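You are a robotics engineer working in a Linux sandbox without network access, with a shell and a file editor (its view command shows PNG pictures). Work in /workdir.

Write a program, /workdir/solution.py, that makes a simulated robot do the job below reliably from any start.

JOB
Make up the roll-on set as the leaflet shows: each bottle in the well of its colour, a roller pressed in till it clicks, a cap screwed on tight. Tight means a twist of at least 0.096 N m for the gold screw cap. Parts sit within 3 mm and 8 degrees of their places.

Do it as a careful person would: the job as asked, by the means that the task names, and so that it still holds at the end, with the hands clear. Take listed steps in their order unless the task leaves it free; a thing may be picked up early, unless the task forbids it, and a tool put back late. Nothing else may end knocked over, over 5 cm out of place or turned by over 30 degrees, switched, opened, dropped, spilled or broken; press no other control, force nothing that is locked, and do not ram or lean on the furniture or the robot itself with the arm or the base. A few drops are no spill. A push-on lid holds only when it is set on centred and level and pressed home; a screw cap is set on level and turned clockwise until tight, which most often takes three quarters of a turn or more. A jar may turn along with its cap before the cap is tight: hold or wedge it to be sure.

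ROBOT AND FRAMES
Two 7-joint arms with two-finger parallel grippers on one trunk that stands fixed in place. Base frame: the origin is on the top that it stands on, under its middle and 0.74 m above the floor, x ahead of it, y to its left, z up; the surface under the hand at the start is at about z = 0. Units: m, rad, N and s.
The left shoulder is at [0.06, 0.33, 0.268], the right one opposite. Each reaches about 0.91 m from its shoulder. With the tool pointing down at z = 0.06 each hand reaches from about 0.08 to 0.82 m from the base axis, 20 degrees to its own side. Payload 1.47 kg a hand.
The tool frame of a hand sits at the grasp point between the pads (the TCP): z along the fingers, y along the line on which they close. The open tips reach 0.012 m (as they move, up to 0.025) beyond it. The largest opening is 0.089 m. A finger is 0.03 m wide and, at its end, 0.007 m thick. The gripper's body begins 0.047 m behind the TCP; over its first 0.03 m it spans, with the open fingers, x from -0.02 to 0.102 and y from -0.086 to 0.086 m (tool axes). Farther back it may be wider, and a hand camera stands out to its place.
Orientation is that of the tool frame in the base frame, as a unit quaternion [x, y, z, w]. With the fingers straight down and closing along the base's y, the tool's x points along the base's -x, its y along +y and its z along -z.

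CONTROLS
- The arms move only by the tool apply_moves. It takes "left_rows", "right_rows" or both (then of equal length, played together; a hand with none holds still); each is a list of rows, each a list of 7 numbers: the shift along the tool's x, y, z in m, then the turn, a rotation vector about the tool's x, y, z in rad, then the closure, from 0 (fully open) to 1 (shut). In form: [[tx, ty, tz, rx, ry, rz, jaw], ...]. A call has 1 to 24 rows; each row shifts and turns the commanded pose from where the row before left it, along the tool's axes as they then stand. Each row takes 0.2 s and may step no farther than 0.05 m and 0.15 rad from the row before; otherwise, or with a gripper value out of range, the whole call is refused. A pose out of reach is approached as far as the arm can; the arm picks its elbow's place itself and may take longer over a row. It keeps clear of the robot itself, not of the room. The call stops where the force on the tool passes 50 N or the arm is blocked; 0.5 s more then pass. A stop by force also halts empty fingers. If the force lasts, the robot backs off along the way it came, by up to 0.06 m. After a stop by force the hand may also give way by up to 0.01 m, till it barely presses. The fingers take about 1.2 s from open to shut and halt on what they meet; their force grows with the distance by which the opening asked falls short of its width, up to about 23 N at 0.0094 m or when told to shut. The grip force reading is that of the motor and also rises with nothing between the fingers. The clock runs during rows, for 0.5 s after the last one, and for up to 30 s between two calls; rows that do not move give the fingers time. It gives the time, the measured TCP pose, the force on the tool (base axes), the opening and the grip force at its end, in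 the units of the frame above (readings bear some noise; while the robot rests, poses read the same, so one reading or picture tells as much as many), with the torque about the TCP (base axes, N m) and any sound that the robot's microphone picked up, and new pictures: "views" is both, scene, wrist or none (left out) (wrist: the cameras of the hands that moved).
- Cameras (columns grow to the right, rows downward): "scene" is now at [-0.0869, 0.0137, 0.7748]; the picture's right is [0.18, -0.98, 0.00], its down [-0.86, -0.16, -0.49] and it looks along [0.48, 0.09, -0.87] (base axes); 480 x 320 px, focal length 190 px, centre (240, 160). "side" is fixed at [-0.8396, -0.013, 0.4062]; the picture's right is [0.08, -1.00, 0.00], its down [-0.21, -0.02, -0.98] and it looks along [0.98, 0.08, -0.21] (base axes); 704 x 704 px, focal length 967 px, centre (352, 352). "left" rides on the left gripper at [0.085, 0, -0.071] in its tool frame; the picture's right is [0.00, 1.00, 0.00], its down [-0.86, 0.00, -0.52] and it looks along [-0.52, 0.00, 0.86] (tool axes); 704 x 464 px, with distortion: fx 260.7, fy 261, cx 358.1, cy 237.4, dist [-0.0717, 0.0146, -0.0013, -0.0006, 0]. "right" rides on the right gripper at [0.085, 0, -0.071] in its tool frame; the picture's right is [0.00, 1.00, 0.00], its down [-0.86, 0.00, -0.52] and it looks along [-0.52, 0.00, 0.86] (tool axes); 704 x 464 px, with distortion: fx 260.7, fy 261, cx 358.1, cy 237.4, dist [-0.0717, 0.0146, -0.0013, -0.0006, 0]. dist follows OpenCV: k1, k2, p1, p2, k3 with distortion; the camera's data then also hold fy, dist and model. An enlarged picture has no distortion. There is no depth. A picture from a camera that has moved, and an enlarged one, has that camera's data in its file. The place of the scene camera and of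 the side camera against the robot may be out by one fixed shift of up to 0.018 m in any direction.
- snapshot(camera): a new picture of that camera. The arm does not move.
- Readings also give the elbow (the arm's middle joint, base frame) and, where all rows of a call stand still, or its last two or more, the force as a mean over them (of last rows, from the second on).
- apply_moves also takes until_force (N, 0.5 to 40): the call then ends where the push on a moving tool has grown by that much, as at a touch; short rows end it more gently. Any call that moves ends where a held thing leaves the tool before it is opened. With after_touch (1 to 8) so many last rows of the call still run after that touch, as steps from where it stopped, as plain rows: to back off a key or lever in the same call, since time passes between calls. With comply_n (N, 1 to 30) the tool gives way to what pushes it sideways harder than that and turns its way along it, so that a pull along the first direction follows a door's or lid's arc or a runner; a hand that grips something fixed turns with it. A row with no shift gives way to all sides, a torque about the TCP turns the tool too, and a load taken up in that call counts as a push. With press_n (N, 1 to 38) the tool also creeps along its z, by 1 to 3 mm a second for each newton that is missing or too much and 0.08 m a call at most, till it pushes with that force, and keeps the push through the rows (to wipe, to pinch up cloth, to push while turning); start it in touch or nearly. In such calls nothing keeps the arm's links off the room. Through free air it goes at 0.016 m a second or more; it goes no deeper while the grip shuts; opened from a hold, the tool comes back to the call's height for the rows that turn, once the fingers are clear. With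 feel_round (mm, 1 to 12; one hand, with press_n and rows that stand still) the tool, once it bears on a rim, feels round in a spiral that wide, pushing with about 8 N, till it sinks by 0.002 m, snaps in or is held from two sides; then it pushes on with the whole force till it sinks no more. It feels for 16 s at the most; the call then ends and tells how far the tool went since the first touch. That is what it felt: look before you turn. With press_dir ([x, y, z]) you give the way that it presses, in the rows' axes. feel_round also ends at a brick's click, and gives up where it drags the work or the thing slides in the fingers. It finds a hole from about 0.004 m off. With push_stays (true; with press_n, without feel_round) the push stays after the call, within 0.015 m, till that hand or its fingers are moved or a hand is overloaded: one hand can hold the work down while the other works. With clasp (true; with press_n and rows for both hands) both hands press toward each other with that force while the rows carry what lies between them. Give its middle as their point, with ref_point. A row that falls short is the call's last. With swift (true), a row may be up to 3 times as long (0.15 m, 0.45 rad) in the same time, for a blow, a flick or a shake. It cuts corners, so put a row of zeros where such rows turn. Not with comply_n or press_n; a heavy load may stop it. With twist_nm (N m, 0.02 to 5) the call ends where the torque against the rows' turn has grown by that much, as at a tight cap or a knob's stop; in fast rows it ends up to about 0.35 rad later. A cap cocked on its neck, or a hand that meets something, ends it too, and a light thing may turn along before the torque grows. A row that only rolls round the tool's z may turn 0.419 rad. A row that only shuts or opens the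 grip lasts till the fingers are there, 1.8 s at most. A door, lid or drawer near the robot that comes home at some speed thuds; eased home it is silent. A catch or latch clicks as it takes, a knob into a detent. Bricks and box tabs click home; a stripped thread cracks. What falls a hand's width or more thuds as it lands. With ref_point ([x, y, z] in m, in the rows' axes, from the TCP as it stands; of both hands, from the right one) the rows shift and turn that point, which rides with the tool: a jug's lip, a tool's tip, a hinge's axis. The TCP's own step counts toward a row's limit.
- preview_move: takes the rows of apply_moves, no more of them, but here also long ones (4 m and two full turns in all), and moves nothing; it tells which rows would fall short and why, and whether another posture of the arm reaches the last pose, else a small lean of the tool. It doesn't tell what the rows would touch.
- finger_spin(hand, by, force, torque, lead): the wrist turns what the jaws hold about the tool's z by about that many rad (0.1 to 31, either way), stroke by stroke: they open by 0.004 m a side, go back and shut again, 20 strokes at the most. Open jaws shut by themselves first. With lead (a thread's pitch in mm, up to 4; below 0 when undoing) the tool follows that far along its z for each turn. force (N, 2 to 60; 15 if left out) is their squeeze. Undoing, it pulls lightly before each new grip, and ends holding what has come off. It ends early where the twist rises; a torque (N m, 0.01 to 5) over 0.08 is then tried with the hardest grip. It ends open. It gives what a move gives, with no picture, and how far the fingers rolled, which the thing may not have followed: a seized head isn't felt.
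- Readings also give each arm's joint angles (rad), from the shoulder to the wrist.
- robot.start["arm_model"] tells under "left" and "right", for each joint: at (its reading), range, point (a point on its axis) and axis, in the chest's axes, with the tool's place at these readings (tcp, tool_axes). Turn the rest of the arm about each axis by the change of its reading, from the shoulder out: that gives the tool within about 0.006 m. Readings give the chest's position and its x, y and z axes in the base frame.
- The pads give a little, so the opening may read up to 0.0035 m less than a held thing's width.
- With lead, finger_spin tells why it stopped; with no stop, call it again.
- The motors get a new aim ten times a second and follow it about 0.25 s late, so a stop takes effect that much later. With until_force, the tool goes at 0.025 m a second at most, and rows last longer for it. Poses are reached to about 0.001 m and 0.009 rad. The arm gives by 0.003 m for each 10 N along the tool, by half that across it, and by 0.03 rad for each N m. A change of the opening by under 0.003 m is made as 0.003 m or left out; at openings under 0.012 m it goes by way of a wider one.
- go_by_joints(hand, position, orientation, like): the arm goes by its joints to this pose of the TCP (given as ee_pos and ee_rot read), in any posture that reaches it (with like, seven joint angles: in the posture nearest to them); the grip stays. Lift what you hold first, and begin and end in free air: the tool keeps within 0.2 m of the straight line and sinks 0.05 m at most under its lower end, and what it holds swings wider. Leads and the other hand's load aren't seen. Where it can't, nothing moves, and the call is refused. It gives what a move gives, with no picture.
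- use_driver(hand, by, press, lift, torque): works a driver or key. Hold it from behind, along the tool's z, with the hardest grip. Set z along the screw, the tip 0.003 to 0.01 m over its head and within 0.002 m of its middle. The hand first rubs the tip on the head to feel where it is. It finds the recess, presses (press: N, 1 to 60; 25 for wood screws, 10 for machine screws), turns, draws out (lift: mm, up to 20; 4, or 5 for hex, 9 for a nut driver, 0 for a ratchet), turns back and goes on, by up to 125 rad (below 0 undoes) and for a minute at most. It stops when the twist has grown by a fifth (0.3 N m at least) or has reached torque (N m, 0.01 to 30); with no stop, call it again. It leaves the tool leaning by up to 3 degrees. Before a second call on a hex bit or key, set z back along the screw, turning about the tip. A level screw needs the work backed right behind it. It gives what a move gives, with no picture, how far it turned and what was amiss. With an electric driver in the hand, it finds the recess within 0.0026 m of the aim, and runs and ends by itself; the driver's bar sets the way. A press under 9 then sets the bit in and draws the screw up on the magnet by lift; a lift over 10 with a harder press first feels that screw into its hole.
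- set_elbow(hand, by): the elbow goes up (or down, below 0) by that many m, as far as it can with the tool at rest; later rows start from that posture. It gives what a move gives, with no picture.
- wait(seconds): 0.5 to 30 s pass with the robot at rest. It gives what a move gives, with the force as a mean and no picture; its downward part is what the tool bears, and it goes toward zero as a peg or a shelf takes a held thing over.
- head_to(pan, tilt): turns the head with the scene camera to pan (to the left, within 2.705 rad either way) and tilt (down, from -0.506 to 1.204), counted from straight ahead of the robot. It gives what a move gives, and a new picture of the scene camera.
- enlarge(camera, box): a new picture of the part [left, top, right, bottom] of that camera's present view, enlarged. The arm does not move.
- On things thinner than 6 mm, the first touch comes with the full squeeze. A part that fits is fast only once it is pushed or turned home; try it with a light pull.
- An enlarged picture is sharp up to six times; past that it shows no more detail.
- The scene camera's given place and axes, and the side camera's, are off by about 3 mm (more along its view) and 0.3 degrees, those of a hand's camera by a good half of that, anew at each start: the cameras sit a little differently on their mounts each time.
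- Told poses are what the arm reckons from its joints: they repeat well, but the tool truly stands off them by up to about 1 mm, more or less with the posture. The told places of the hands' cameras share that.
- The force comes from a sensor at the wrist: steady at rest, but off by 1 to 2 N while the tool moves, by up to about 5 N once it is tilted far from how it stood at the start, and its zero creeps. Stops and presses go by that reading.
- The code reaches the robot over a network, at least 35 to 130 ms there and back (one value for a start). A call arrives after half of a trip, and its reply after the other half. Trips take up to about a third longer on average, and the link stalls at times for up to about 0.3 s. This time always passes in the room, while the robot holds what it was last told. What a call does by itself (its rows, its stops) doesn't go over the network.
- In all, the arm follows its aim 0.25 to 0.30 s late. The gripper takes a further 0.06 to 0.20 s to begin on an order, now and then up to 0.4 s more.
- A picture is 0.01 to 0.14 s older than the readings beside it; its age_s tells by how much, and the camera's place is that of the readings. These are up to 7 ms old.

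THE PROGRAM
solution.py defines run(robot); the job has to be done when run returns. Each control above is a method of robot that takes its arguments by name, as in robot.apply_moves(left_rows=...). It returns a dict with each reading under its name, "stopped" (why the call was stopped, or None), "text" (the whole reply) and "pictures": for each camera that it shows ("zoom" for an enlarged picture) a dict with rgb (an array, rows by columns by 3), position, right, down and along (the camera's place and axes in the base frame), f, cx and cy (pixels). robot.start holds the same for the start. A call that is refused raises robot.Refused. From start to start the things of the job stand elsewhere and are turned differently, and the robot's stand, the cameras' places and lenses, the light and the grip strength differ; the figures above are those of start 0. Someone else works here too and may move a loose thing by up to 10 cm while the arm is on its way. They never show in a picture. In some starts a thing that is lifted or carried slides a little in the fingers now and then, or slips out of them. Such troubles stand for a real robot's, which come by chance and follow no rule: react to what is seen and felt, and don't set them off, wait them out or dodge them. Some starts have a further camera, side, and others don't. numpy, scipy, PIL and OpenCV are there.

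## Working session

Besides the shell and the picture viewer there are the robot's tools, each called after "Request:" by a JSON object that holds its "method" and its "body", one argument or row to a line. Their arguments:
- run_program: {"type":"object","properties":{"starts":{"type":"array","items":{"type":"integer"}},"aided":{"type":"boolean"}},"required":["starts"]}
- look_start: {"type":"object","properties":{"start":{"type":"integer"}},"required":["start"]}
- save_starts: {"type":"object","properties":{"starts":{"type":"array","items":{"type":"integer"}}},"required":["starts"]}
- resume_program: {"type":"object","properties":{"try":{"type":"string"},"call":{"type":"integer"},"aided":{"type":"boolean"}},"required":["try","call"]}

Start 0 reads:
time: 0.0
left_ee_pos: [0.3663, 0.2825, 0.3241]
left_ee_rot: [0.0, 1.0, 0.0, 0.002]
left_ft_force: [0.0, 0.0, 0.0]
left_moment: [0.0, 0.0, 0.0]
left_opening: 0.0888
left_grasp_force: 0.0
left_joint angles: [0.593, -0.62, -0.319, 2.286, -0.185, 1.45, -2.789]
left_elbow: [-0.0379, 0.4161, 0.536]
right_ee_pos: [0.3895, -0.0405, 0.3258]
right_ee_rot: [0.001, 1.0, 0.001, 0.0]
right_ft_force: [0.0, 0.0, 0.0]
right_moment: [0.0, 0.0, 0.0]
right_opening: 0.0888
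right_grasp_force: 0.0
right_joint angles: [0.63, -0.14, 0.084, 1.913, 0.012, 1.368, -2.431]
right_elbow: [0.0658, -0.3199, 0.5648]
chest position: [0.0001, 0.0001, 0.268]
chest axes: [[1.0, 0.0, 0.0], [0.0, 1.0, 0.0], [0.0, 0.0, 1.0]]
head pan, tilt: [0.187, 1.063]
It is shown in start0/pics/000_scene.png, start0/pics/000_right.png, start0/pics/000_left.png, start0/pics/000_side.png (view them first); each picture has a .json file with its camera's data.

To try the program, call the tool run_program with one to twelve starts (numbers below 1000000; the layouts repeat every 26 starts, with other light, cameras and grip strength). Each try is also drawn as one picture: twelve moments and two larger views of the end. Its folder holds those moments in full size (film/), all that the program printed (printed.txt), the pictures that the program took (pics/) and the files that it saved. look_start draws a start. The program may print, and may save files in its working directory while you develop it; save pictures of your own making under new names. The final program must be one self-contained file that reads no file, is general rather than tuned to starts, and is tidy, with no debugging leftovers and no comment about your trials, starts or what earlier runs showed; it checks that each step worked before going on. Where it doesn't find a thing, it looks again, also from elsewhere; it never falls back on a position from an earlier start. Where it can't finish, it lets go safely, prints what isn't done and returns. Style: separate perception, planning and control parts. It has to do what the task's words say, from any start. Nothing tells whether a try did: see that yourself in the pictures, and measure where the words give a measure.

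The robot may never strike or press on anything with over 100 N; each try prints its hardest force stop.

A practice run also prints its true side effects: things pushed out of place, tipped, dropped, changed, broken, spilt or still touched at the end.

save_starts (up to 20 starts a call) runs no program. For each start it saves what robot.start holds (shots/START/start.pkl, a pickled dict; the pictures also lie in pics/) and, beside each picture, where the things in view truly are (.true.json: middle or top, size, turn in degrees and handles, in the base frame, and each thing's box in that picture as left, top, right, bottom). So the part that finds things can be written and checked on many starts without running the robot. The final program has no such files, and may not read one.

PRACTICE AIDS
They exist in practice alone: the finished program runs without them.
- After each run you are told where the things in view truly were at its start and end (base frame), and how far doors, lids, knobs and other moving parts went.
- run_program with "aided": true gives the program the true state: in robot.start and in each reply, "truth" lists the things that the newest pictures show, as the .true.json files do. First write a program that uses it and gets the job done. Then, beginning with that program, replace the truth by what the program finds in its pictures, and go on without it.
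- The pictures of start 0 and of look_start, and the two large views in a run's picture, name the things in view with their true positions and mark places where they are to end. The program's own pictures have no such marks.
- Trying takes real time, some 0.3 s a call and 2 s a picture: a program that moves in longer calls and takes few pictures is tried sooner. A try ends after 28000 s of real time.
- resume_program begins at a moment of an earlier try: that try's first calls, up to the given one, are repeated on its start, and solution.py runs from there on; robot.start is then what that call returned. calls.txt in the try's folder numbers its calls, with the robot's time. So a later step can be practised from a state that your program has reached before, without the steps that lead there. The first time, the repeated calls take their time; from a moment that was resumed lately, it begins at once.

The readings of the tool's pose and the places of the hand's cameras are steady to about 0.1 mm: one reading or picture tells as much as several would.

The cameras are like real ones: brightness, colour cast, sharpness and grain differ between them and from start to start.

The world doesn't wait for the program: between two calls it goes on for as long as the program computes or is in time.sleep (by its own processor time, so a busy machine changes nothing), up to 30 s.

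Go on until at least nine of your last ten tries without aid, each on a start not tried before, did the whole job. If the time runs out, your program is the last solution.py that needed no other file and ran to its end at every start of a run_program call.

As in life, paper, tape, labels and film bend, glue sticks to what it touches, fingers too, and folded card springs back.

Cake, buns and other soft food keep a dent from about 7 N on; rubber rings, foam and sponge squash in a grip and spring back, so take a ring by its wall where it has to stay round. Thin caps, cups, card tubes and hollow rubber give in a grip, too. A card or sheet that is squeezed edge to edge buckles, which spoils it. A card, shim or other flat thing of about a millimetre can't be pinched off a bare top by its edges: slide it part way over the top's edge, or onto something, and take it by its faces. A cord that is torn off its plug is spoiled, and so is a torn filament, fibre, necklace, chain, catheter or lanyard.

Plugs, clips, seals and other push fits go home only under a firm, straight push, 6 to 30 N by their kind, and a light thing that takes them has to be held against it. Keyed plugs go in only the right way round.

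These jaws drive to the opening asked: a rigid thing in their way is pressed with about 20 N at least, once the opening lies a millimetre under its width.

```bash
cd /workdir; ls -laR . | head -60; cat start0/pics/*.json; nproc; free -g
```

```text
.:
total 16
drwxr-xr-x  4 agent agent 4096 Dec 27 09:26 .
drwxr-xr-x 22 root  root  4096 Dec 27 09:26 ..
drwxr-xr-x  2 agent agent 4096 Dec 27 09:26 pics
drwxr-xr-x  3 agent agent 4096 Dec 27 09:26 start0

./pics:
total 8
drwxr-xr-x 2 agent agent 4096 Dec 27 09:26 .
drwxr-xr-x 4 agent agent 4096 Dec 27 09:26 ..

./start0:
total 12
drwxr-xr-x 3 agent agent 4096 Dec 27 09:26 .
drwxr-xr-x 4 agent agent 4096 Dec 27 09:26 ..
drwxr-xr-x 2 agent agent 4096 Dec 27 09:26 pics

./start0/pics:
total 1896
drwxr-xr-x 2 agent agent   4096 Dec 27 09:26 .
drwxr-xr-x 3 agent agent   4096 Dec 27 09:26 ..
-rw-r--r-- 1 agent agent    272 Jan  1  1970 000_left.json
-rw-r--r-- 1 agent agent 445543 Jan  1  1970 000_left.png
-rw-r--r-- 1 agent agent    275 Jan  1  1970 000_right.json
-rw-r--r-- 1 agent agent 504717 Jan  1  1970 000_right.png
-rw-r--r-- 1 agent agent    199 Jan  1  1970 000_scene.json
-rw-r--r-- 1 agent agent 250068 Jan  1  1970 000_scene.png
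-rw-r--r-- 1 agent agent    197 Jan  1  1970 000_side.json
-rw-r--r-- 1 agent agent 704827 Jan  1  1970 000_side.png
{"position": [0.2814, 0.2823, 0.3945], "right": [-0.0002, 1.0, 0.0002], "down": [0.8544, 0.0, 0.5197], "along": [0.5197, 0.0003, -0.8544], "f": 260.7, "cx": 358.1, "cy": 237.4, "fy": 261.0, "dist": [-0.0717, 0.0146, -0.0013, -0.0006, 0], "model": "radial", "age_s": 0.018}{"position": [0.3047, -0.0401, 0.3973], "right": [0.001, 1.0, 0.0015], "down": [0.8556, -0.0017, 0.5177], "along": [0.5177, 0.0008, -0.8556], "f": 260.7, "cx": 358.1, "cy": 237.4, "fy": 261.0, "dist": [-0.0717, 0.0146, -0.0013, -0.0006, 0], "model": "radial", "age_s": 0.047}{"position": [-0.0869, 0.0137, 0.7748], "right": [0.1848, -0.9828, 0.0], "down": [-0.8591, -0.1616, -0.4856], "along": [0.4772, 0.0897, -0.8742], "f": 189.5, "cx": 240.0, "cy": 160.0, "age_s": 0.027}{"position": [-0.8396, -0.013, 0.4062], "right": [0.0774, -0.997, 0.0], "down": [-0.2061, -0.016, -0.9784], "along": [0.9755, 0.0758, -0.2068], "f": 967.1, "cx": 352.0, "cy": 352.0, "age_s": 0.079}2
               total        used        free      shared  buff/cache   available
Mem:               3           0           3           0           0           3
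Swap:              0           0           0
```

View /workdir/start0/pics/000_scene.png

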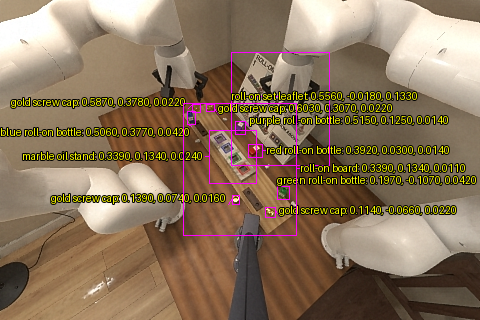

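View /workdir/start0/pics/000_right.png

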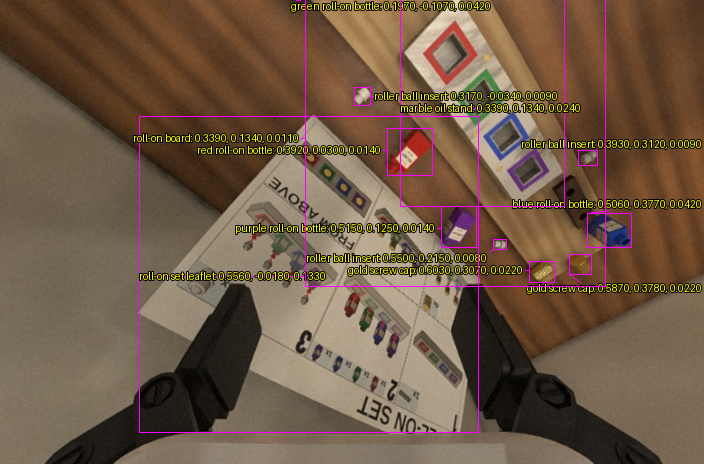

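View /workdir/start0/pics/000_left.png

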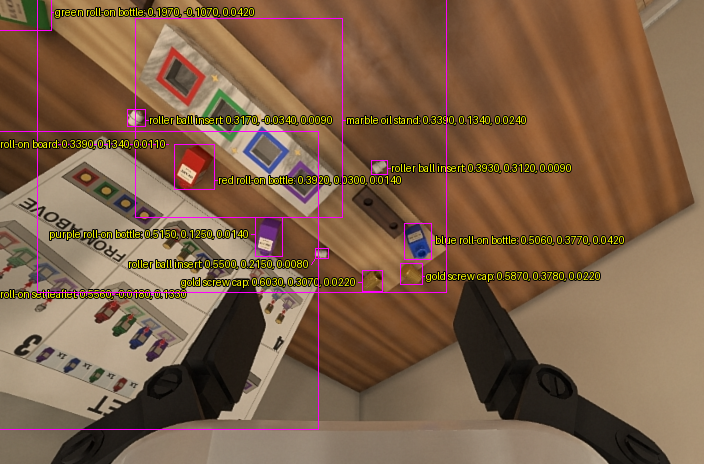

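View /workdir/start0/pics/000_side.png

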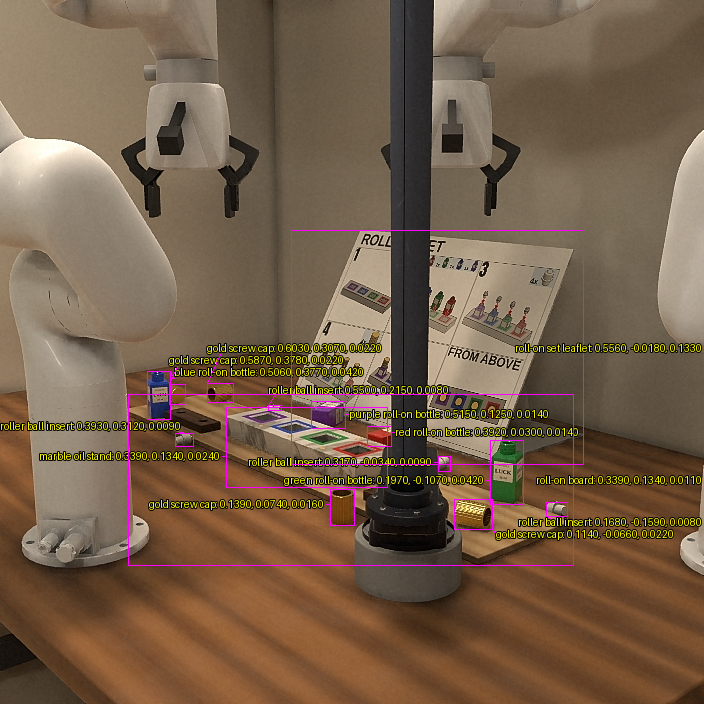

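Request:
{"method": "save_starts", "body": {
  "starts": [0,1,2,3,4,5,6,7,8,9,10,11,12]
}}

```text
shots/0: start.pkl, pics/000_scene.true.json, pics/000_right.true.json, pics/000_left.true.json, pics/000_side.true.json
shots/1: start.pkl, pics/000_scene.true.json, pics/000_right.true.json, pics/000_left.true.json, pics/000_side.true.json
shots/2: start.pkl, pics/000_scene.true.json, pics/000_right.true.json, pics/000_left.true.json, pics/000_side.true.json
shots/3: start.pkl, pics/000_scene.true.json, pics/000_right.true.json, pics/000_left.true.json, pics/000_side.true.json
shots/4: start.pkl, pics/000_scene.true.json, pics/000_right.true.json, pics/000_left.true.json, pics/000_side.true.json
shots/5: start.pkl, pics/000_scene.true.json, pics/000_right.true.json, pics/000_left.true.json, pics/000_side.true.json
shots/6: start.pkl, pics/000_scene.true.json, pics/000_right.true.json, pics/000_left.true.json, pics/000_side.true.json
shots/7: start.pkl, pics/000_scene.true.json, pics/000_right.true.json, pics/000_left.true.json, pics/000_side.true.json
shots/8: start.pkl, pics/000_scene.true.json, pics/000_right.true.json, pics/000_left.true.json, pics/000_side.true.json
shots/9: start.pkl, pics/000_scene.true.json, pics/000_right.true.json, pics/000_left.true.json, pics/000_side.true.json
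shots/10: start.pkl, pics/000_scene.true.json, pics/000_right.true.json, pics/000_left.true.json, pics/000_side.true.json
shots/11: start.pkl, pics/000_scene.true.json, pics/000_right.true.json, pics/000_left.true.json, pics/000_side.true.json
shots/12: start.pkl, pics/000_scene.true.json, pics/000_right.true.json, pics/000_left.true.json, pics/000_side.true.json
```

Request:
{"method": "look_start", "body": {
  "start": 1
}}

```text
time: 0.0
left_ee_pos: [0.468, 0.3948, 0.2808]
left_ee_rot: [-0.001, 1.0, -0.003, 0.0]
left_ft_force: [0.0, 0.0, 0.0]
left_moment: [0.0, 0.0, 0.0]
left_opening: 0.0888
left_grasp_force: 0.0
left_joint angles: [-1.065, -0.325, 0.796, 2.112, 0.246, 1.272, 2.775]
left_elbow: [0.0641, 0.2603, 0.5571]
right_ee_pos: [0.3897, 0.0367, 0.3472]
right_ee_rot: [0.0, 1.0, 0.0, 0.0]
right_ft_force: [0.0, 0.0, 0.0]
right_moment: [0.0, 0.0, 0.0]
right_opening: 0.0888
right_grasp_force: 0.1
right_joint angles: [0.728, 0.054, 0.113, 1.637, -0.007, 1.452, -2.299]
right_elbow: [0.1069, -0.28, 0.5579]
chest position: [0.0001, -0.0001, 0.2681]
chest axes: [[1.0, 0.0, 0.0], [0.0, 1.0, 0.0], [0.0, 0.0, 1.0]]
head pan, tilt: [0.037, 1.107]
pictures: runs/002_start1/pics/000_scene.png, runs/002_start1/pics/000_right.png, runs/002_start1/pics/000_left.png, runs/002_start1/pics/000_side.png
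```

Request:
{"method": "save_starts", "body": {
  "starts": [13,14,15,16,17,18,19,20,21,22,23,24,25]
}}

```text
shots/13: start.pkl, pics/000_scene.true.json, pics/000_right.true.json, pics/000_left.true.json, pics/000_side.true.json
shots/14: start.pkl, pics/000_scene.true.json, pics/000_right.true.json, pics/000_left.true.json, pics/000_side.true.json
shots/15: start.pkl, pics/000_scene.true.json, pics/000_right.true.json, pics/000_left.true.json, pics/000_side.true.json
shots/16: start.pkl, pics/000_scene.true.json, pics/000_right.true.json, pics/000_left.true.json, pics/000_side.true.json
shots/17: start.pkl, pics/000_scene.true.json, pics/000_right.true.json, pics/000_left.true.json, pics/000_side.true.json
shots/18: start.pkl, pics/000_scene.true.json, pics/000_right.true.json, pics/000_left.true.json, pics/000_side.true.json
shots/19: start.pkl, pics/000_scene.true.json, pics/000_right.true.json, pics/000_left.true.json, pics/000_side.true.json
shots/20: start.pkl, pics/000_scene.true.json, pics/000_right.true.json, pics/000_left.true.json, pics/000_side.true.json
shots/21: start.pkl, pics/000_scene.true.json, pics/000_right.true.json, pics/000_left.true.json, pics/000_side.true.json
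shots/22: start.pkl, pics/000_scene.true.json, pics/000_right.true.json, pics/000_left.true.json, pics/000_side.true.json
shots/23: start.pkl, pics/000_scene.true.json, pics/000_right.true.json, pics/000_left.true.json, pics/000_side.true.json
shots/24: start.pkl, pics/000_scene.true.json, pics/000_right.true.json, pics/000_left.true.json, pics/000_side.true.json
shots/25: start.pkl, pics/000_scene.true.json, pics/000_right.true.json, pics/000_left.true.json, pics/000_side.true.json
```

```bash
cd /workdir; ls shots/0/pics; for f in shots/0/pics/000_side.true.json; do python3 -m json.tool --compact $f; done; python3 -c "
import pickle
d=pickle.load(open('shots/0/start.pkl','rb'))
for k,v in d.items():
    if k=='pictures':
        for c,p in v.items(): print(c,{a:(b if a!='rgb' else b.shape) for a,b in p.items()})
    else: print(k,repr(v))
"; python3 -V; pip list 2>/dev/null
```

```text
000_left.json
000_left.png
000_left.true.json
000_right.json
000_right.png
000_right.true.json
000_scene.json
000_scene.png
000_scene.true.json
000_side.json
000_side.png
000_side.true.json
{"time_s":0.0,"things":[{"name":"purple roll-on bottle","centre":[0.515,0.125,0.014],"size":[0.028,0.028,0.066],"yaw":-111.0,"tilt":90,"foot_top_z":[0.0,0.028],"box":[311,401,345,428]},{"name":"blue roll-on bottle","centre":[0.506,0.377,0.042],"size":[0.028,0.028,0.066],"yaw":-155.0,"tilt":0,"foot_top_z":[0.009,0.075],"box":[147,371,170,419]},{"name":"green roll-on bottle","centre":[0.197,-0.107,0.042],"size":[0.028,0.028,0.066],"yaw":68.0,"tilt":0,"foot_top_z":[0.009,0.075],"box":[490,440,523,504]},{"name":"red roll-on bottle","centre":[0.392,0.03,0.014],"size":[0.028,0.028,0.066],"yaw":139.0,"tilt":90,"foot_top_z":[0.0,0.028],"box":[367,426,391,446]},{"name":"roller ball insert","centre":[0.55,0.215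,0.008],"size":[0.018,0.018,0.024],"yaw":30.0,"tilt":100,"foot_top_z":[-0.004,0.021],"box":[268,405,281,410]},{"name":"roller ball insert","centre":[0.393,0.312,0.009],"size":[0.018,0.018,0.024],"yaw":-177.0,"tilt":83,"foot_top_z":[-0.003,0.021],"box":[175,433,193,446]},{"name":"roller ball insert","centre":[0.317,-0.034,0.009],"size":[0.018,0.018,0.024],"yaw":-140.0,"tilt":101,"foot_top_z":[-0.003,0.02],"box":[438,456,450,471]},{"name":"roller ball insert","centre":[0.168,-0.159,0.008],"size":[0.018,0.018,0.024],"yaw":-6.0,"tilt":100,"foot_top_z":[-0.004,0.021],"box":[546,502,567,516]},{"name":"gold screw cap","centre":[0.587,0.378,0.022],"size":[0.026,0.026,0.032],"yaw":45.0,"tilt":90,"foot_top_z":[0.009,0.035],"box":[169,384,185,404]},{"name":"gold screw cap","centre":[0.603,0.307,0.022],"size":[0.026,0.026,0.032],"yaw":-43.0,"tilt":90,"foot_top_z":[0.009,0.035],"box":[207,383,233,402]},{"name":"gold screw cap","centre":[0.139,0.074,0.016],"size":[0.026,0.026,0.032],"yaw":107.0,"tilt":180,"foot_top_z":[0.0,0.032],"box":[330,489,354,525]},{"name":"gold screw cap","centre":[0.114,-0.066,0.022],"size":[0.026,0.026,0.032],"yaw":-118.0,"tilt":90,"foot_top_z":[0.009,0.035],"box":[454,499,492,529]},{"name":"roll-on set leaflet","centre":[0.556,-0.018,0.133],"size":[0.42,0.193,0.265],"yaw":-134.0,"tilt":0,"foot_top_z":[0.0,0.265],"box":[291,230,583,464]},{"name":"marble oil stand","centre":[0.339,0.134,0.024],"size":[0.27,0.076,0.03],"yaw":-135.0,"tilt":0,"foot_top_z":[0.009,0.039],"box":[226,407,387,487]},{"name":"roll-on board","centre":[0.339,0.134,0.011],"size":[0.72,0.15,0.021],"yaw":-135.0,"tilt":0,"foot_top_z":[0.0,0.021],"box":[128,394,573,565]}]}
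stopped None
text 'time: 0.0\nleft_ee_pos: [0.3663, 0.2825, 0.3241]\nleft_ee_rot: [0.0, 1.0, 0.0, 0.002]\nleft_ft_force: [0.0, 0.0, 0.0]\nleft_moment: [0.0, 0.0, 0.0]\nleft_opening: 0.0888\nleft_grasp_force: 0.0\nleft_joint angles: [0.593, -0.62, -0.319, 2.286, -0.185, 1.45, -2.789]\nleft_elbow: [-0.0379, 0.4161, 0.536]\nright_ee_pos: [0.3895, -0.0405, 0.3258]\nright_ee_rot: [0.001, 1.0, 0.001, 0.0]\nright_ft_force: [0.0, 0.0, 0.0]\nright_moment: [0.0, 0.0, 0.0]\nright_opening: 0.0888\nright_grasp_force: 0.0\nright_joint angles: [0.63, -0.14, 0.084, 1.913, 0.012, 1.368, -2.431]\nright_elbow: [0.0658, -0.3199, 0.5648]\nchest position: [0.0001, 0.0001, 0.268]\nchest axes: [[1.0, 0.0, 0.0], [0.0, 1.0, 0.0], [0.0, 0.0, 1.0]]\nhead pan, tilt: [0.187, 1.063]'
time 0.0
left_ee_pos [0.3663, 0.2825, 0.3241]
left_ee_rot [0.0, 1.0, 0.0, 0.002]
left_ft_force [0.0, 0.0, 0.0]
left_moment [0.0, 0.0, 0.0]
left_opening 0.0888
left_grasp_force 0.0
left_joint angles [0.593, -0.62, -0.319, 2.286, -0.185, 1.45, -2.789]
left_elbow [-0.0379, 0.4161, 0.536]
right_ee_pos [0.3895, -0.0405, 0.3258]
right_ee_rot [0.001, 1.0, 0.001, 0.0]
right_ft_force [0.0, 0.0, 0.0]
right_moment [0.0, 0.0, 0.0]
right_opening 0.0888
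right_grasp_force 0.0
right_joint angles [0.63, -0.14, 0.084, 1.913, 0.012, 1.368, -2.431]
right_elbow [0.0658, -0.3199, 0.5648]
chest position [0.0001, 0.0001, 0.268]
chest axes [[1.0, 0.0, 0.0], [0.0, 1.0, 0.0], [0.0, 0.0, 1.0]]
head pan, tilt [0.187, 1.063]
scene {'position': array([-0.0869,  0.0137,  0.7748]), 'right': array([ 0.1848, -0.9828,  0.    ]), 'down': array([-0.8591, -0.1616, -0.4856]), 'along': array([ 0.4772,  0.0897, -0.8742]), 'f': 189.5, 'cx': 240.0, 'cy': 160.0, 'age_s': 0.027, 'rgb': (320, 480, 3)}
right {'position': array([ 0.3047, -0.0401,  0.3973]), 'right': array([0.001 , 1.    , 0.0015]), 'down': array([ 0.8556, -0.0017,  0.5177]), 'along': array([ 5.177e-01,  8.000e-04, -8.556e-01]), 'f': 260.7, 'cx': 358.1, 'cy': 237.4, 'fy': 261.0, 'dist': array([-0.0717,  0.0146, -0.0013, -0.0006,  0.    ]), 'model': 'radial', 'age_s': 0.047, 'rgb': (464, 704, 3)}
left {'position': array([0.2814, 0.2823, 0.3945]), 'right': array([-2.e-04,  1.e+00,  2.e-04]), 'down': array([0.8544, 0.    , 0.5197]), 'along': array([ 5.197e-01,  3.000e-04, -8.544e-01]), 'f': 260.7, 'cx': 358.1, 'cy': 237.4, 'fy': 261.0, 'dist': array([-0.0717,  0.0146, -0.0013, -0.0006,  0.    ]), 'model': 'radial', 'age_s': 0.018, 'rgb': (464, 704, 3)}
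side {'position': array([-0.8396, -0.013 ,  0.4062]), 'right': array([ 0.0774, -0.997 ,  0.    ]), 'down': array([-0.2061, -0.016 , -0.9784]), 'along': array([ 0.9755,  0.0758, -0.2068]), 'f': 967.1, 'cx': 352.0, 'cy': 352.0, 'age_s': 0.079, 'rgb': (704, 704, 3)}
arm_model {'left': {'at': [0.59306, -0.61889, -0.3187, 2.28638, -0.18518, 1.44967, -2.78886], 'range': [[-3.05433, 3.05433], [-2.02458, 2.05949], [-3.05433, 3.05433], [-0.05236, 3.15905], [-3.05433, 3.05433], [-1.65806, 3.10669], [-3.05433, 3.05433]], 'point': [[0.06, 0.33, 0.0], [0.06, 0.33, 0.0], [-0.081, 0.425, 0.2387], [-0.0381, 0.4159, 0.2676], [0.2944, 0.3087, 0.3027], [0.2944, 0.3087, 0.3027], [0.366, 0.2825, 0.2059]], 'axis': [[0.0, 0.0, -1.0], [0.5589, 0.8292, 0.0], [0.4811, -0.3242, -0.8145], [0.3191, 0.9301, -0.1818], [-0.9319, 0.3429, 0.1185], [0.3455, 0.9384, 0.0011], [-0.0026, -0.0002, 1.0]], 'slides': [False, False, False, False, False, False, False], 'tcp': [0.3664, 0.2825, 0.0561], 'tool_axes': [[-1.0, -0.0001, -0.0026], [-0.0001, 1.0, 0.0002], [0.0026, 0.0002, -1.0]]}, 'right': {'at': [0.62989, -0.13998, 0.08343, 1.91218, 0.01274, 1.36781, -2.43055], 'range': [[-3.05433, 3.05433], [-2.02458, 2.05949], [-3.05433, 3.05433], [-0.05236, 3.15905], [-3.05433, 3.05433], [-1.65806, 3.10669], [-3.05433, 3.05433]], 'point': [[0.06, -0.33, 0.0], [0.06, -0.33, 0.0], [0.027, -0.3541, 0.2902], [0.0663, -0.32, 0.2975], [0.3318, -0.0904, 0.3047], [0.3318, -0.0904, 0.3047], [0.3895, -0.0407, 0.2078]], 'axis': [[0.0, 0.0, 1.0], [-0.5891, 0.8081, 0.0], [-0.1127, -0.0822, 0.9902], [-0.6538, 0.7566, -0.0116], [0.7428, 0.6388, -0.2006], [-0.6519, 0.7583, 0.0009], [0.0002, 0.0014, -1.0]], 'slides': [False, False, False, False, False, False, False], 'tcp': [0.3895, -0.0405, 0.058], 'tool_axes': [[-1.0, 0.001, -0.0002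], [0.001, 1.0, 0.0014], [0.0002, 0.0014, -1.0]]}}
Python 3.13.15
```

```bash
cd /workdir; python3 -c "
import numpy,scipy,cv2,PIL;print(numpy.__version__,scipy.__version__,cv2.__version__,PIL.__version__)
import json,glob
for s in range(26):
    seen={}
    for f in glob.glob(f'shots/{s}/pics/*.true.json'):
        for t in json.load(open(f))['things']:
            seen[(t['name'],tuple(t['centre']))]=t
    print('== start',s, 'side' if glob.glob(f'shots/{s}/pics/*side.png') else '')
    for k,t in sorted(seen.items()):
        print('  ',t['name'][:22].ljust(22),t['centre'],t['size'],t['yaw'],t['tilt'],{a:b for a,b in t.items() if a not in ('name','centre','size','yaw','tilt','foot_top_z','box')} or '')
" > layouts.txt; head -150 layouts.txt; python3 -c "import matplotlib"; python3 -c "import torch"; python3 -c "import sklearn"; which gcc g++ cc
```

```text
2.3.5 1.16.1 4.12.0 12.3.0
== start 0 side
   blue roll-on bottle    [0.506, 0.377, 0.042] [0.028, 0.028, 0.066] -155.0 0 
   gold screw cap         [0.114, -0.066, 0.022] [0.026, 0.026, 0.032] -118.0 90 
   gold screw cap         [0.139, 0.074, 0.016] [0.026, 0.026, 0.032] 107.0 180 
   gold screw cap         [0.587, 0.378, 0.022] [0.026, 0.026, 0.032] 45.0 90 
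   gold screw cap         [0.603, 0.307, 0.022] [0.026, 0.026, 0.032] -43.0 90 
   green roll-on bottle   [0.197, -0.107, 0.042] [0.028, 0.028, 0.066] 68.0 0 
   marble oil stand       [0.339, 0.134, 0.024] [0.27, 0.076, 0.03] -135.0 0 
   purple roll-on bottle  [0.515, 0.125, 0.014] [0.028, 0.028, 0.066] -111.0 90 
   red roll-on bottle     [0.392, 0.03, 0.014] [0.028, 0.028, 0.066] 139.0 90 
   roll-on board          [0.339, 0.134, 0.011] [0.72, 0.15, 0.021] -135.0 0 
   roll-on set leaflet    [0.556, -0.018, 0.133] [0.42, 0.193, 0.265] -134.0 0 
   roller ball insert     [0.168, -0.159, 0.008] [0.018, 0.018, 0.024] -6.0 100 
   roller ball insert     [0.317, -0.034, 0.009] [0.018, 0.018, 0.024] -140.0 101 
   roller ball insert     [0.393, 0.312, 0.009] [0.018, 0.018, 0.024] -177.0 83 
   roller ball insert     [0.55, 0.215, 0.008] [0.018, 0.018, 0.024] 30.0 100 
== start 1 side
   blue roll-on bottle    [0.513, 0.301, 0.042] [0.028, 0.028, 0.066] 129.0 0 
   gold screw cap         [0.104, -0.075, 0.022] [0.026, 0.026, 0.032] 168.0 90 
   gold screw cap         [0.166, -0.033, 0.022] [0.026, 0.026, 0.032] -163.0 90 
   gold screw cap         [0.411, 0.432, 0.013] [0.026, 0.026, 0.032] 102.0 90 
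   gold screw cap         [0.442, 0.447, 0.013] [0.026, 0.026, 0.032] 177.0 90 
   green roll-on bottle   [0.222, -0.079, 0.042] [0.028, 0.028, 0.066] -36.0 0 
   marble oil stand       [0.339, 0.134, 0.024] [0.27, 0.076, 0.03] -135.0 0 
   purple roll-on bottle  [0.502, 0.24, 0.042] [0.028, 0.028, 0.066] -123.0 0 
   red roll-on bottle     [0.233, -0.007, 0.042] [0.028, 0.028, 0.066] 20.0 0 
   roll-on board          [0.339, 0.134, 0.011] [0.72, 0.15, 0.021] -135.0 0 
   roll-on set leaflet    [0.466, -0.033, 0.133] [0.42, 0.193, 0.265] -136.0 0 
   roller ball insert     [0.11, -0.215, 0.009] [0.018, 0.018, 0.024] -56.0 101 
   roller ball insert     [0.29, -0.015, 0.017] [0.018, 0.018, 0.024] -78.0 102 
   roller ball insert     [0.448, 0.26, 0.017] [0.018, 0.018, 0.024] -25.0 100 
   roller ball insert     [0.558, 0.397, 0.017] [0.018, 0.018, 0.024] -53.0 100 
== start 2 side
   blue roll-on bottle    [0.562, 0.387, 0.042] [0.028, 0.028, 0.066] 25.0 0 
   gold screw cap         [0.015, -0.156, 0.013] [0.026, 0.026, 0.032] 35.0 90 
   gold screw cap         [0.284, -0.155, 0.013] [0.026, 0.026, 0.032] -39.0 90 
   gold screw cap         [0.291, 0.292, 0.013] [0.026, 0.026, 0.032] -30.0 90 
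   gold screw cap         [0.351, 0.323, 0.013] [0.026, 0.026, 0.032] 12.0 90 
   green roll-on bottle   [0.113, 0.078, 0.014] [0.028, 0.028, 0.066] -73.0 90 
   marble oil stand       [0.339, 0.134, 0.024] [0.27, 0.076, 0.03] -135.0 0 
   purple roll-on bottle  [0.373, 0.076, 0.042] [0.028, 0.028, 0.066] 48.0 0 
   red roll-on bottle     [0.409, 0.103, 0.042] [0.028, 0.028, 0.066] 43.0 0 
   roll-on board          [0.339, 0.134, 0.011] [0.72, 0.15, 0.021] -135.0 0 
   roll-on set leaflet    [0.494, -0.081, 0.133] [0.42, 0.193, 0.265] -132.0 0 
   roller ball insert     [0.162, -0.142, 0.018] [0.018, 0.018, 0.024] -176.0 101 
   roller ball insert     [0.324, -0.012, 0.008] [0.018, 0.018, 0.024] 68.0 100 
   roller ball insert     [0.483, 0.115, 0.009] [0.018, 0.018, 0.024] 114.0 101 
   roller ball insert     [0.53, 0.349, 0.017] [0.018, 0.018, 0.024] 108.0 100 
== start 3 side
   blue roll-on bottle    [0.691, 0.362, 0.014] [0.028, 0.028, 0.066] 29.0 90 
   gold screw cap         [0.076, -0.061, 0.022] [0.026, 0.026, 0.032] 14.0 90 
   gold screw cap         [0.107, 0.085, 0.013] [0.026, 0.026, 0.032] -33.0 90 
   gold screw cap         [0.407, 0.305, 0.022] [0.026, 0.026, 0.032] 135.0 90 
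   gold screw cap         [0.544, 0.347, 0.022] [0.026, 0.026, 0.032] -126.0 90 
   green roll-on bottle   [0.159, -0.08, 0.042] [0.028, 0.028, 0.066] -18.0 0 
   marble oil stand       [0.339, 0.134, 0.024] [0.27, 0.076, 0.03] -135.0 0 
   purple roll-on bottle  [0.392, 0.009, 0.014] [0.028, 0.028, 0.066] 178.0 90 
   red roll-on bottle     [0.26, -0.045, 0.042] [0.028, 0.028, 0.066] 48.0 0 
   roll-on board          [0.339, 0.134, 0.011] [0.72, 0.15, 0.021] -135.0 0 
   roll-on set leaflet    [0.508, -0.065, 0.133] [0.42, 0.193, 0.265] -129.0 0 
   roller ball insert     [0.152, -0.182, 0.008] [0.018, 0.018, 0.024] 44.0 100 
   roller ball insert     [0.219, -0.001, 0.017] [0.018, 0.018, 0.024] -15.0 100 
   roller ball insert     [0.445, 0.099, 0.009] [0.018, 0.018, 0.024] -105.0 101 
   roller ball insert     [0.512, 0.32, 0.017] [0.018, 0.018, 0.024] -58.0 100 
== start 4 side
   blue roll-on bottle    [0.646, 0.266, 0.014] [0.028, 0.028, 0.066] -17.0 90 
   gold screw cap         [0.091, -0.044, 0.022] [0.026, 0.026, 0.032] -50.0 90 
   gold screw cap         [0.169, 0.14, 0.013] [0.026, 0.026, 0.032] 9.0 90 
   gold screw cap         [0.387, 0.406, 0.013] [0.026, 0.026, 0.032] 157.0 90 
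   gold screw cap         [0.573, 0.504, 0.013] [0.026, 0.026, 0.032] -107.0 90 
   green roll-on bottle   [0.177, -0.099, 0.042] [0.028, 0.028, 0.066] -77.0 0 
   marble oil stand       [0.339, 0.134, 0.024] [0.27, 0.076, 0.03] -135.0 0 
   purple roll-on bottle  [0.505, 0.158, 0.033] [0.028, 0.028, 0.066] -158.0 0 
   red roll-on bottle     [0.221, -0.049, 0.042] [0.028, 0.028, 0.066] 114.0 0 
   roll-on board          [0.339, 0.134, 0.011] [0.72, 0.15, 0.021] -135.0 0 
   roll-on set leaflet    [0.478, -0.081, 0.133] [0.42, 0.193, 0.265] -140.0 0 
   roller ball insert     [0.093, -0.169, 0.009] [0.018, 0.018, 0.024] -39.0 101 
   roller ball insert     [0.269, 0.196, 0.012] [0.018, 0.018, 0.024] 130.0 180 
   roller ball insert     [0.391, 0.047, 0.008] [0.018, 0.018, 0.024] -32.0 100 
   roller ball insert     [0.48, 0.262, 0.018] [0.018, 0.018, 0.024] -108.0 101 
== start 5 side
   blue roll-on bottle    [0.547, 0.29, 0.042] [0.028, 0.028, 0.066] -166.0 0 
   gold screw cap         [0.116, -0.196, 0.022] [0.026, 0.026, 0.032] -20.0 90 
   gold screw cap         [0.132, 0.091, 0.013] [0.026, 0.026, 0.032] 172.0 90 
   gold screw cap         [0.459, 0.326, 0.016] [0.026, 0.026, 0.032] 136.0 180 
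   gold screw cap         [0.618, 0.245, 0.022] [0.026, 0.026, 0.032] 74.0 90 
   green roll-on bottle   [0.112, 0.014, 0.014] [0.028, 0.028, 0.066] -157.0 90 
   marble oil stand       [0.339, 0.064, 0.024] [0.27, 0.076, 0.03] -135.0 0 
   purple roll-on bottle  [0.482, 0.036, 0.014] [0.028, 0.028, 0.066] 17.0 90 
   red roll-on bottle     [0.337, -0.128, 0.014] [0.028, 0.028, 0.066] -101.0 90 
   roll-on board          [0.339, 0.064, 0.011] [0.72, 0.15, 0.021] -135.0 0 
   roll-on set leaflet    [0.513, -0.133, 0.133] [0.42, 0.193, 0.265] -128.0 0 
   roller ball insert     [0.109, -0.107, 0.018] [0.018, 0.018, 0.024] -42.0 101 
   roller ball insert     [0.33, -0.068, 0.009] [0.018, 0.018, 0.024] -85.0 68 
   roller ball insert     [0.475, 0.205, 0.018] [0.018, 0.018, 0.024] 79.0 101 
   roller ball insert     [0.512, 0.377, 0.008] [0.018, 0.018, 0.024] 167.0 100 
== start 6 side
   blue roll-on bottle    [0.617, 0.215, 0.014] [0.028, 0.028, 0.066] -145.0 90 
   gold screw cap         [0.085, -0.071, 0.025] [0.026, 0.026, 0.032] -135.0 0 
   gold screw cap         [0.134, -0.12, 0.025] [0.026, 0.026, 0.032] -135.0 0 
   gold screw cap         [0.513, 0.291, 0.022] [0.026, 0.026, 0.032] 41.0 90 
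   gold screw cap         [0.556, 0.311, 0.022] [0.026, 0.026, 0.032] 95.0 90 
   green roll-on bottle   [0.148, -0.059, 0.042] [0.028, 0.028, 0.066] -74.0 0 
   marble oil stand       [0.339, 0.134, 0.024] [0.27, 0.076, 0.03] -135.0 0 
   purple roll-on bottle  [0.557, 0.177, 0.014] [0.028, 0.028, 0.066] -104.0 90 
   red roll-on bottle     [0.416, 0.035, 0.014] [0.028, 0.028, 0.066] 60.0 90 
   roll-on board          [0.339, 0.134, 0.011] [0.72, 0.15, 0.021] -135.0 0 
   roll-on set leaflet    [0.517, -0.047, 0.133] [0.42, 0.193, 0.265] -135.0 0 
   roller ball insert     [0.083, -0.184, 0.009] [0.018, 0.018, 0.024] 48.0 101 
   roller ball insert     [0.213, 0.021, 0.018] [0.018, 0.018, 0.024] 161.0 101 
   roller ball insert     [0.445, 0.297, 0.024] [0.018, 0.018, 0.024] -135.0 0 
   roller ball insert     [0.611, 0.345, 0.018] [0.018, 0.018, 0.024] -41.0 101 
== start 7 side
   blue roll-on bottle    [0.435, 0.399, 0.014] [0.028, 0.028, 0.066] 30.0 90 
   gold screw cap         [0.118, -0.075, 0.022] [0.026, 0.026, 0.032] -177.0 90 
   gold screw cap         [0.14, -0.132, 0.022] [0.026, 0.026, 0.032] 48.0 90 
   gold screw cap         [0.541, 0.356, 0.022] [0.026, 0.026, 0.032] 77.0 90 
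   gold screw cap         [0.597, 0.458, 0.013] [0.026, 0.026, 0.032] -9.0 90 
   green roll-on bottle   [0.079, 0.067, 0.014] [0.028, 0.028, 0.066] -97.0 90 
   marble oil stand       [0.339, 0.134, 0.024] [0.27, 0.076, 0.03] -135.0 0 
   purple roll-on bottle  [0.451, 0.076, 0.014] [0.028, 0.028, 0.066] -84.0 90 
   red roll-on bottle     [0.263, -0.045, 0.042] [0.028, 0.028, 0.066] -162.0 0 
   roll-on board          [0.339, 0.134, 0.011] [0.72, 0.15, 0.021] -135.0 0 
   roll-on set leaflet    [0.53, -0.035, 0.133] [0.42, 0.193, 0.265] -132.0 0 
   roller ball insert     [0.161, -0.059, 0.018] [0.018, 0.018, 0.024] -132.0 101 
   roller ball insert     [0.353, 0.009, 0.008] [0.018, 0.018, 0.024] -111.0 100 
   roller ball insert     [0.459, 0.17, 0.018] [0.018, 0.018, 0.024] 154.0 101 
   roller ball insert     [0.498, 0.431, 0.008] [0.018, 0.018, 0.024] 165.0 100 
== start 8 side
   blue roll-on bottle    [0.591, 0.136, 0.014] [0.028, 0.028, 0.066] 30.0 90 
   gold screw cap         [0.164, 0.014, 0.018] [0.026, 0.026, 0.032] 128.0 70 
   gold screw cap         [0.197, -0.146, 0.022] [0.026, 0.026, 0.032] -33.0 90 
   gold screw cap         [0.517, 0.298, 0.022] [0.026, 0.026, 0.032] 100.0 90 
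   gold screw cap         [0.692, 0.358, 0.013] [0.026, 0.026, 0.032] 33.0 90 
   green roll-on bottle   [0.181, 0.076, 0.014] [0.028, 0.028, 0.066] -55.0 90 
   marble oil stand       [0.339, 0.064, 0.024] [0.27, 0.076, 0.03] -135.0 0 
   purple roll-on bottle  [0.48, 0.182, 0.042] [0.028, 0.028, 0.066] -27.0 0 
   red roll-on bottle     [0.418, -0.035, 0.014] [0.028, 0.028, 0.066] -63.0 90 
   roll-on board          [0.339, 0.064, 0.011] [0.72, 0.15, 0.021] -135.0 0 
   roll-on set leaflet    [0.56, -0.077, 0.133] [0.42, 0.193, 0.265] -135.0 0 
   roller ball insert     [0.231, 0.11, 0.008] [0.018, 0.018, 0.024] 143.0 100 
   roller ball insert     [0.274, -0.128, 0.008] [0.018, 0.018, 0.024] -57.0 100 
   roller ball insert     [0.373, -0.063, 0.008] [0.018, 0.018, 0.024] 87.0 100 
   roller ball insert     [0.561, 0.247, 0.017] [0.018, 0.018, 0.024] -102.0 100 
== start 9 side
   blue roll-on bottle    [0.633, 0.255, 0.014] [0.028, 0.028, 0.066] -133.0 90 
   gold screw cap         [0.1, -0.029, 0.022] [0.026, 0.026, 0.032] -44.0 90 
   gold screw cap         [0.163, -0.05, 0.022] [0.026, 0.026, 0.032] 139.0 90 
   gold screw cap         [0.57, 0.36, 0.022] [0.026, 0.026, 0.032] -14.0 90 Traceback (most recent call last):
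  File "<string>", line 1, in <module>
    import matplotlib
ModuleNotFoundError: No module named 'matplotlib'
Traceback (most recent call last):
  File "<string>", line 1, in <module>
    import torch
ModuleNotFoundError: No module named 'torch'
Traceback (most recent call last):
  File "<string>", line 1, in <module>
    import sklearn
ModuleNotFoundError: No module named 'sklearn'
which: no gcc in (/usr/local/sbin:/usr/local/bin:/usr/sbin:/usr/bin:/sbin:/bin)
which: no g++ in (/usr/local/sbin:/usr/local/bin:/usr/sbin:/usr/bin:/sbin:/bin)
which: no cc in (/usr/local/sbin:/usr/local/bin:/usr/sbin:/usr/bin:/sbin:/bin)
```

```bash
cd /workdir; mkdir -p dev; cat > dev/mont.py <<'E'
import sys,cv2,numpy as np
def mont(files,out,cols=2,scale=1.0):
    ims=[cv2.imread(f) if isinstance(f,str) else f for f in files]
    ims=[cv2.resize(i,None,fx=scale,fy=scale,interpolation=cv2.INTER_AREA if scale<1 else cv2.INTER_CUBIC) for i in ims]
    h=max(i.shape[0] for i in ims);w=max(i.shape[1] for i in ims)
    rows=(len(ims)+cols-1)//cols
    M=np.zeros((rows*h,cols*w,3),np.uint8)
    for k,i in enumerate(ims):
        M[k//cols*h:k//cols*h+i.shape[0],k%cols*w:k%cols*w+i.shape[1]]=i
    cv2.imwrite(out,M)
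if __name__=='__main__':
    mont(sys.argv[4:],sys.argv[1],int(sys.argv[2]),float(sys.argv[3]))
E
python3 dev/mont.py dev/m1.png 4 1.0 $(for i in 0 1 2 3 4 5 6 7 8 9 10 11; do echo shots/$i/pics/000_scene.png; done)
```

```text
(no output)
```

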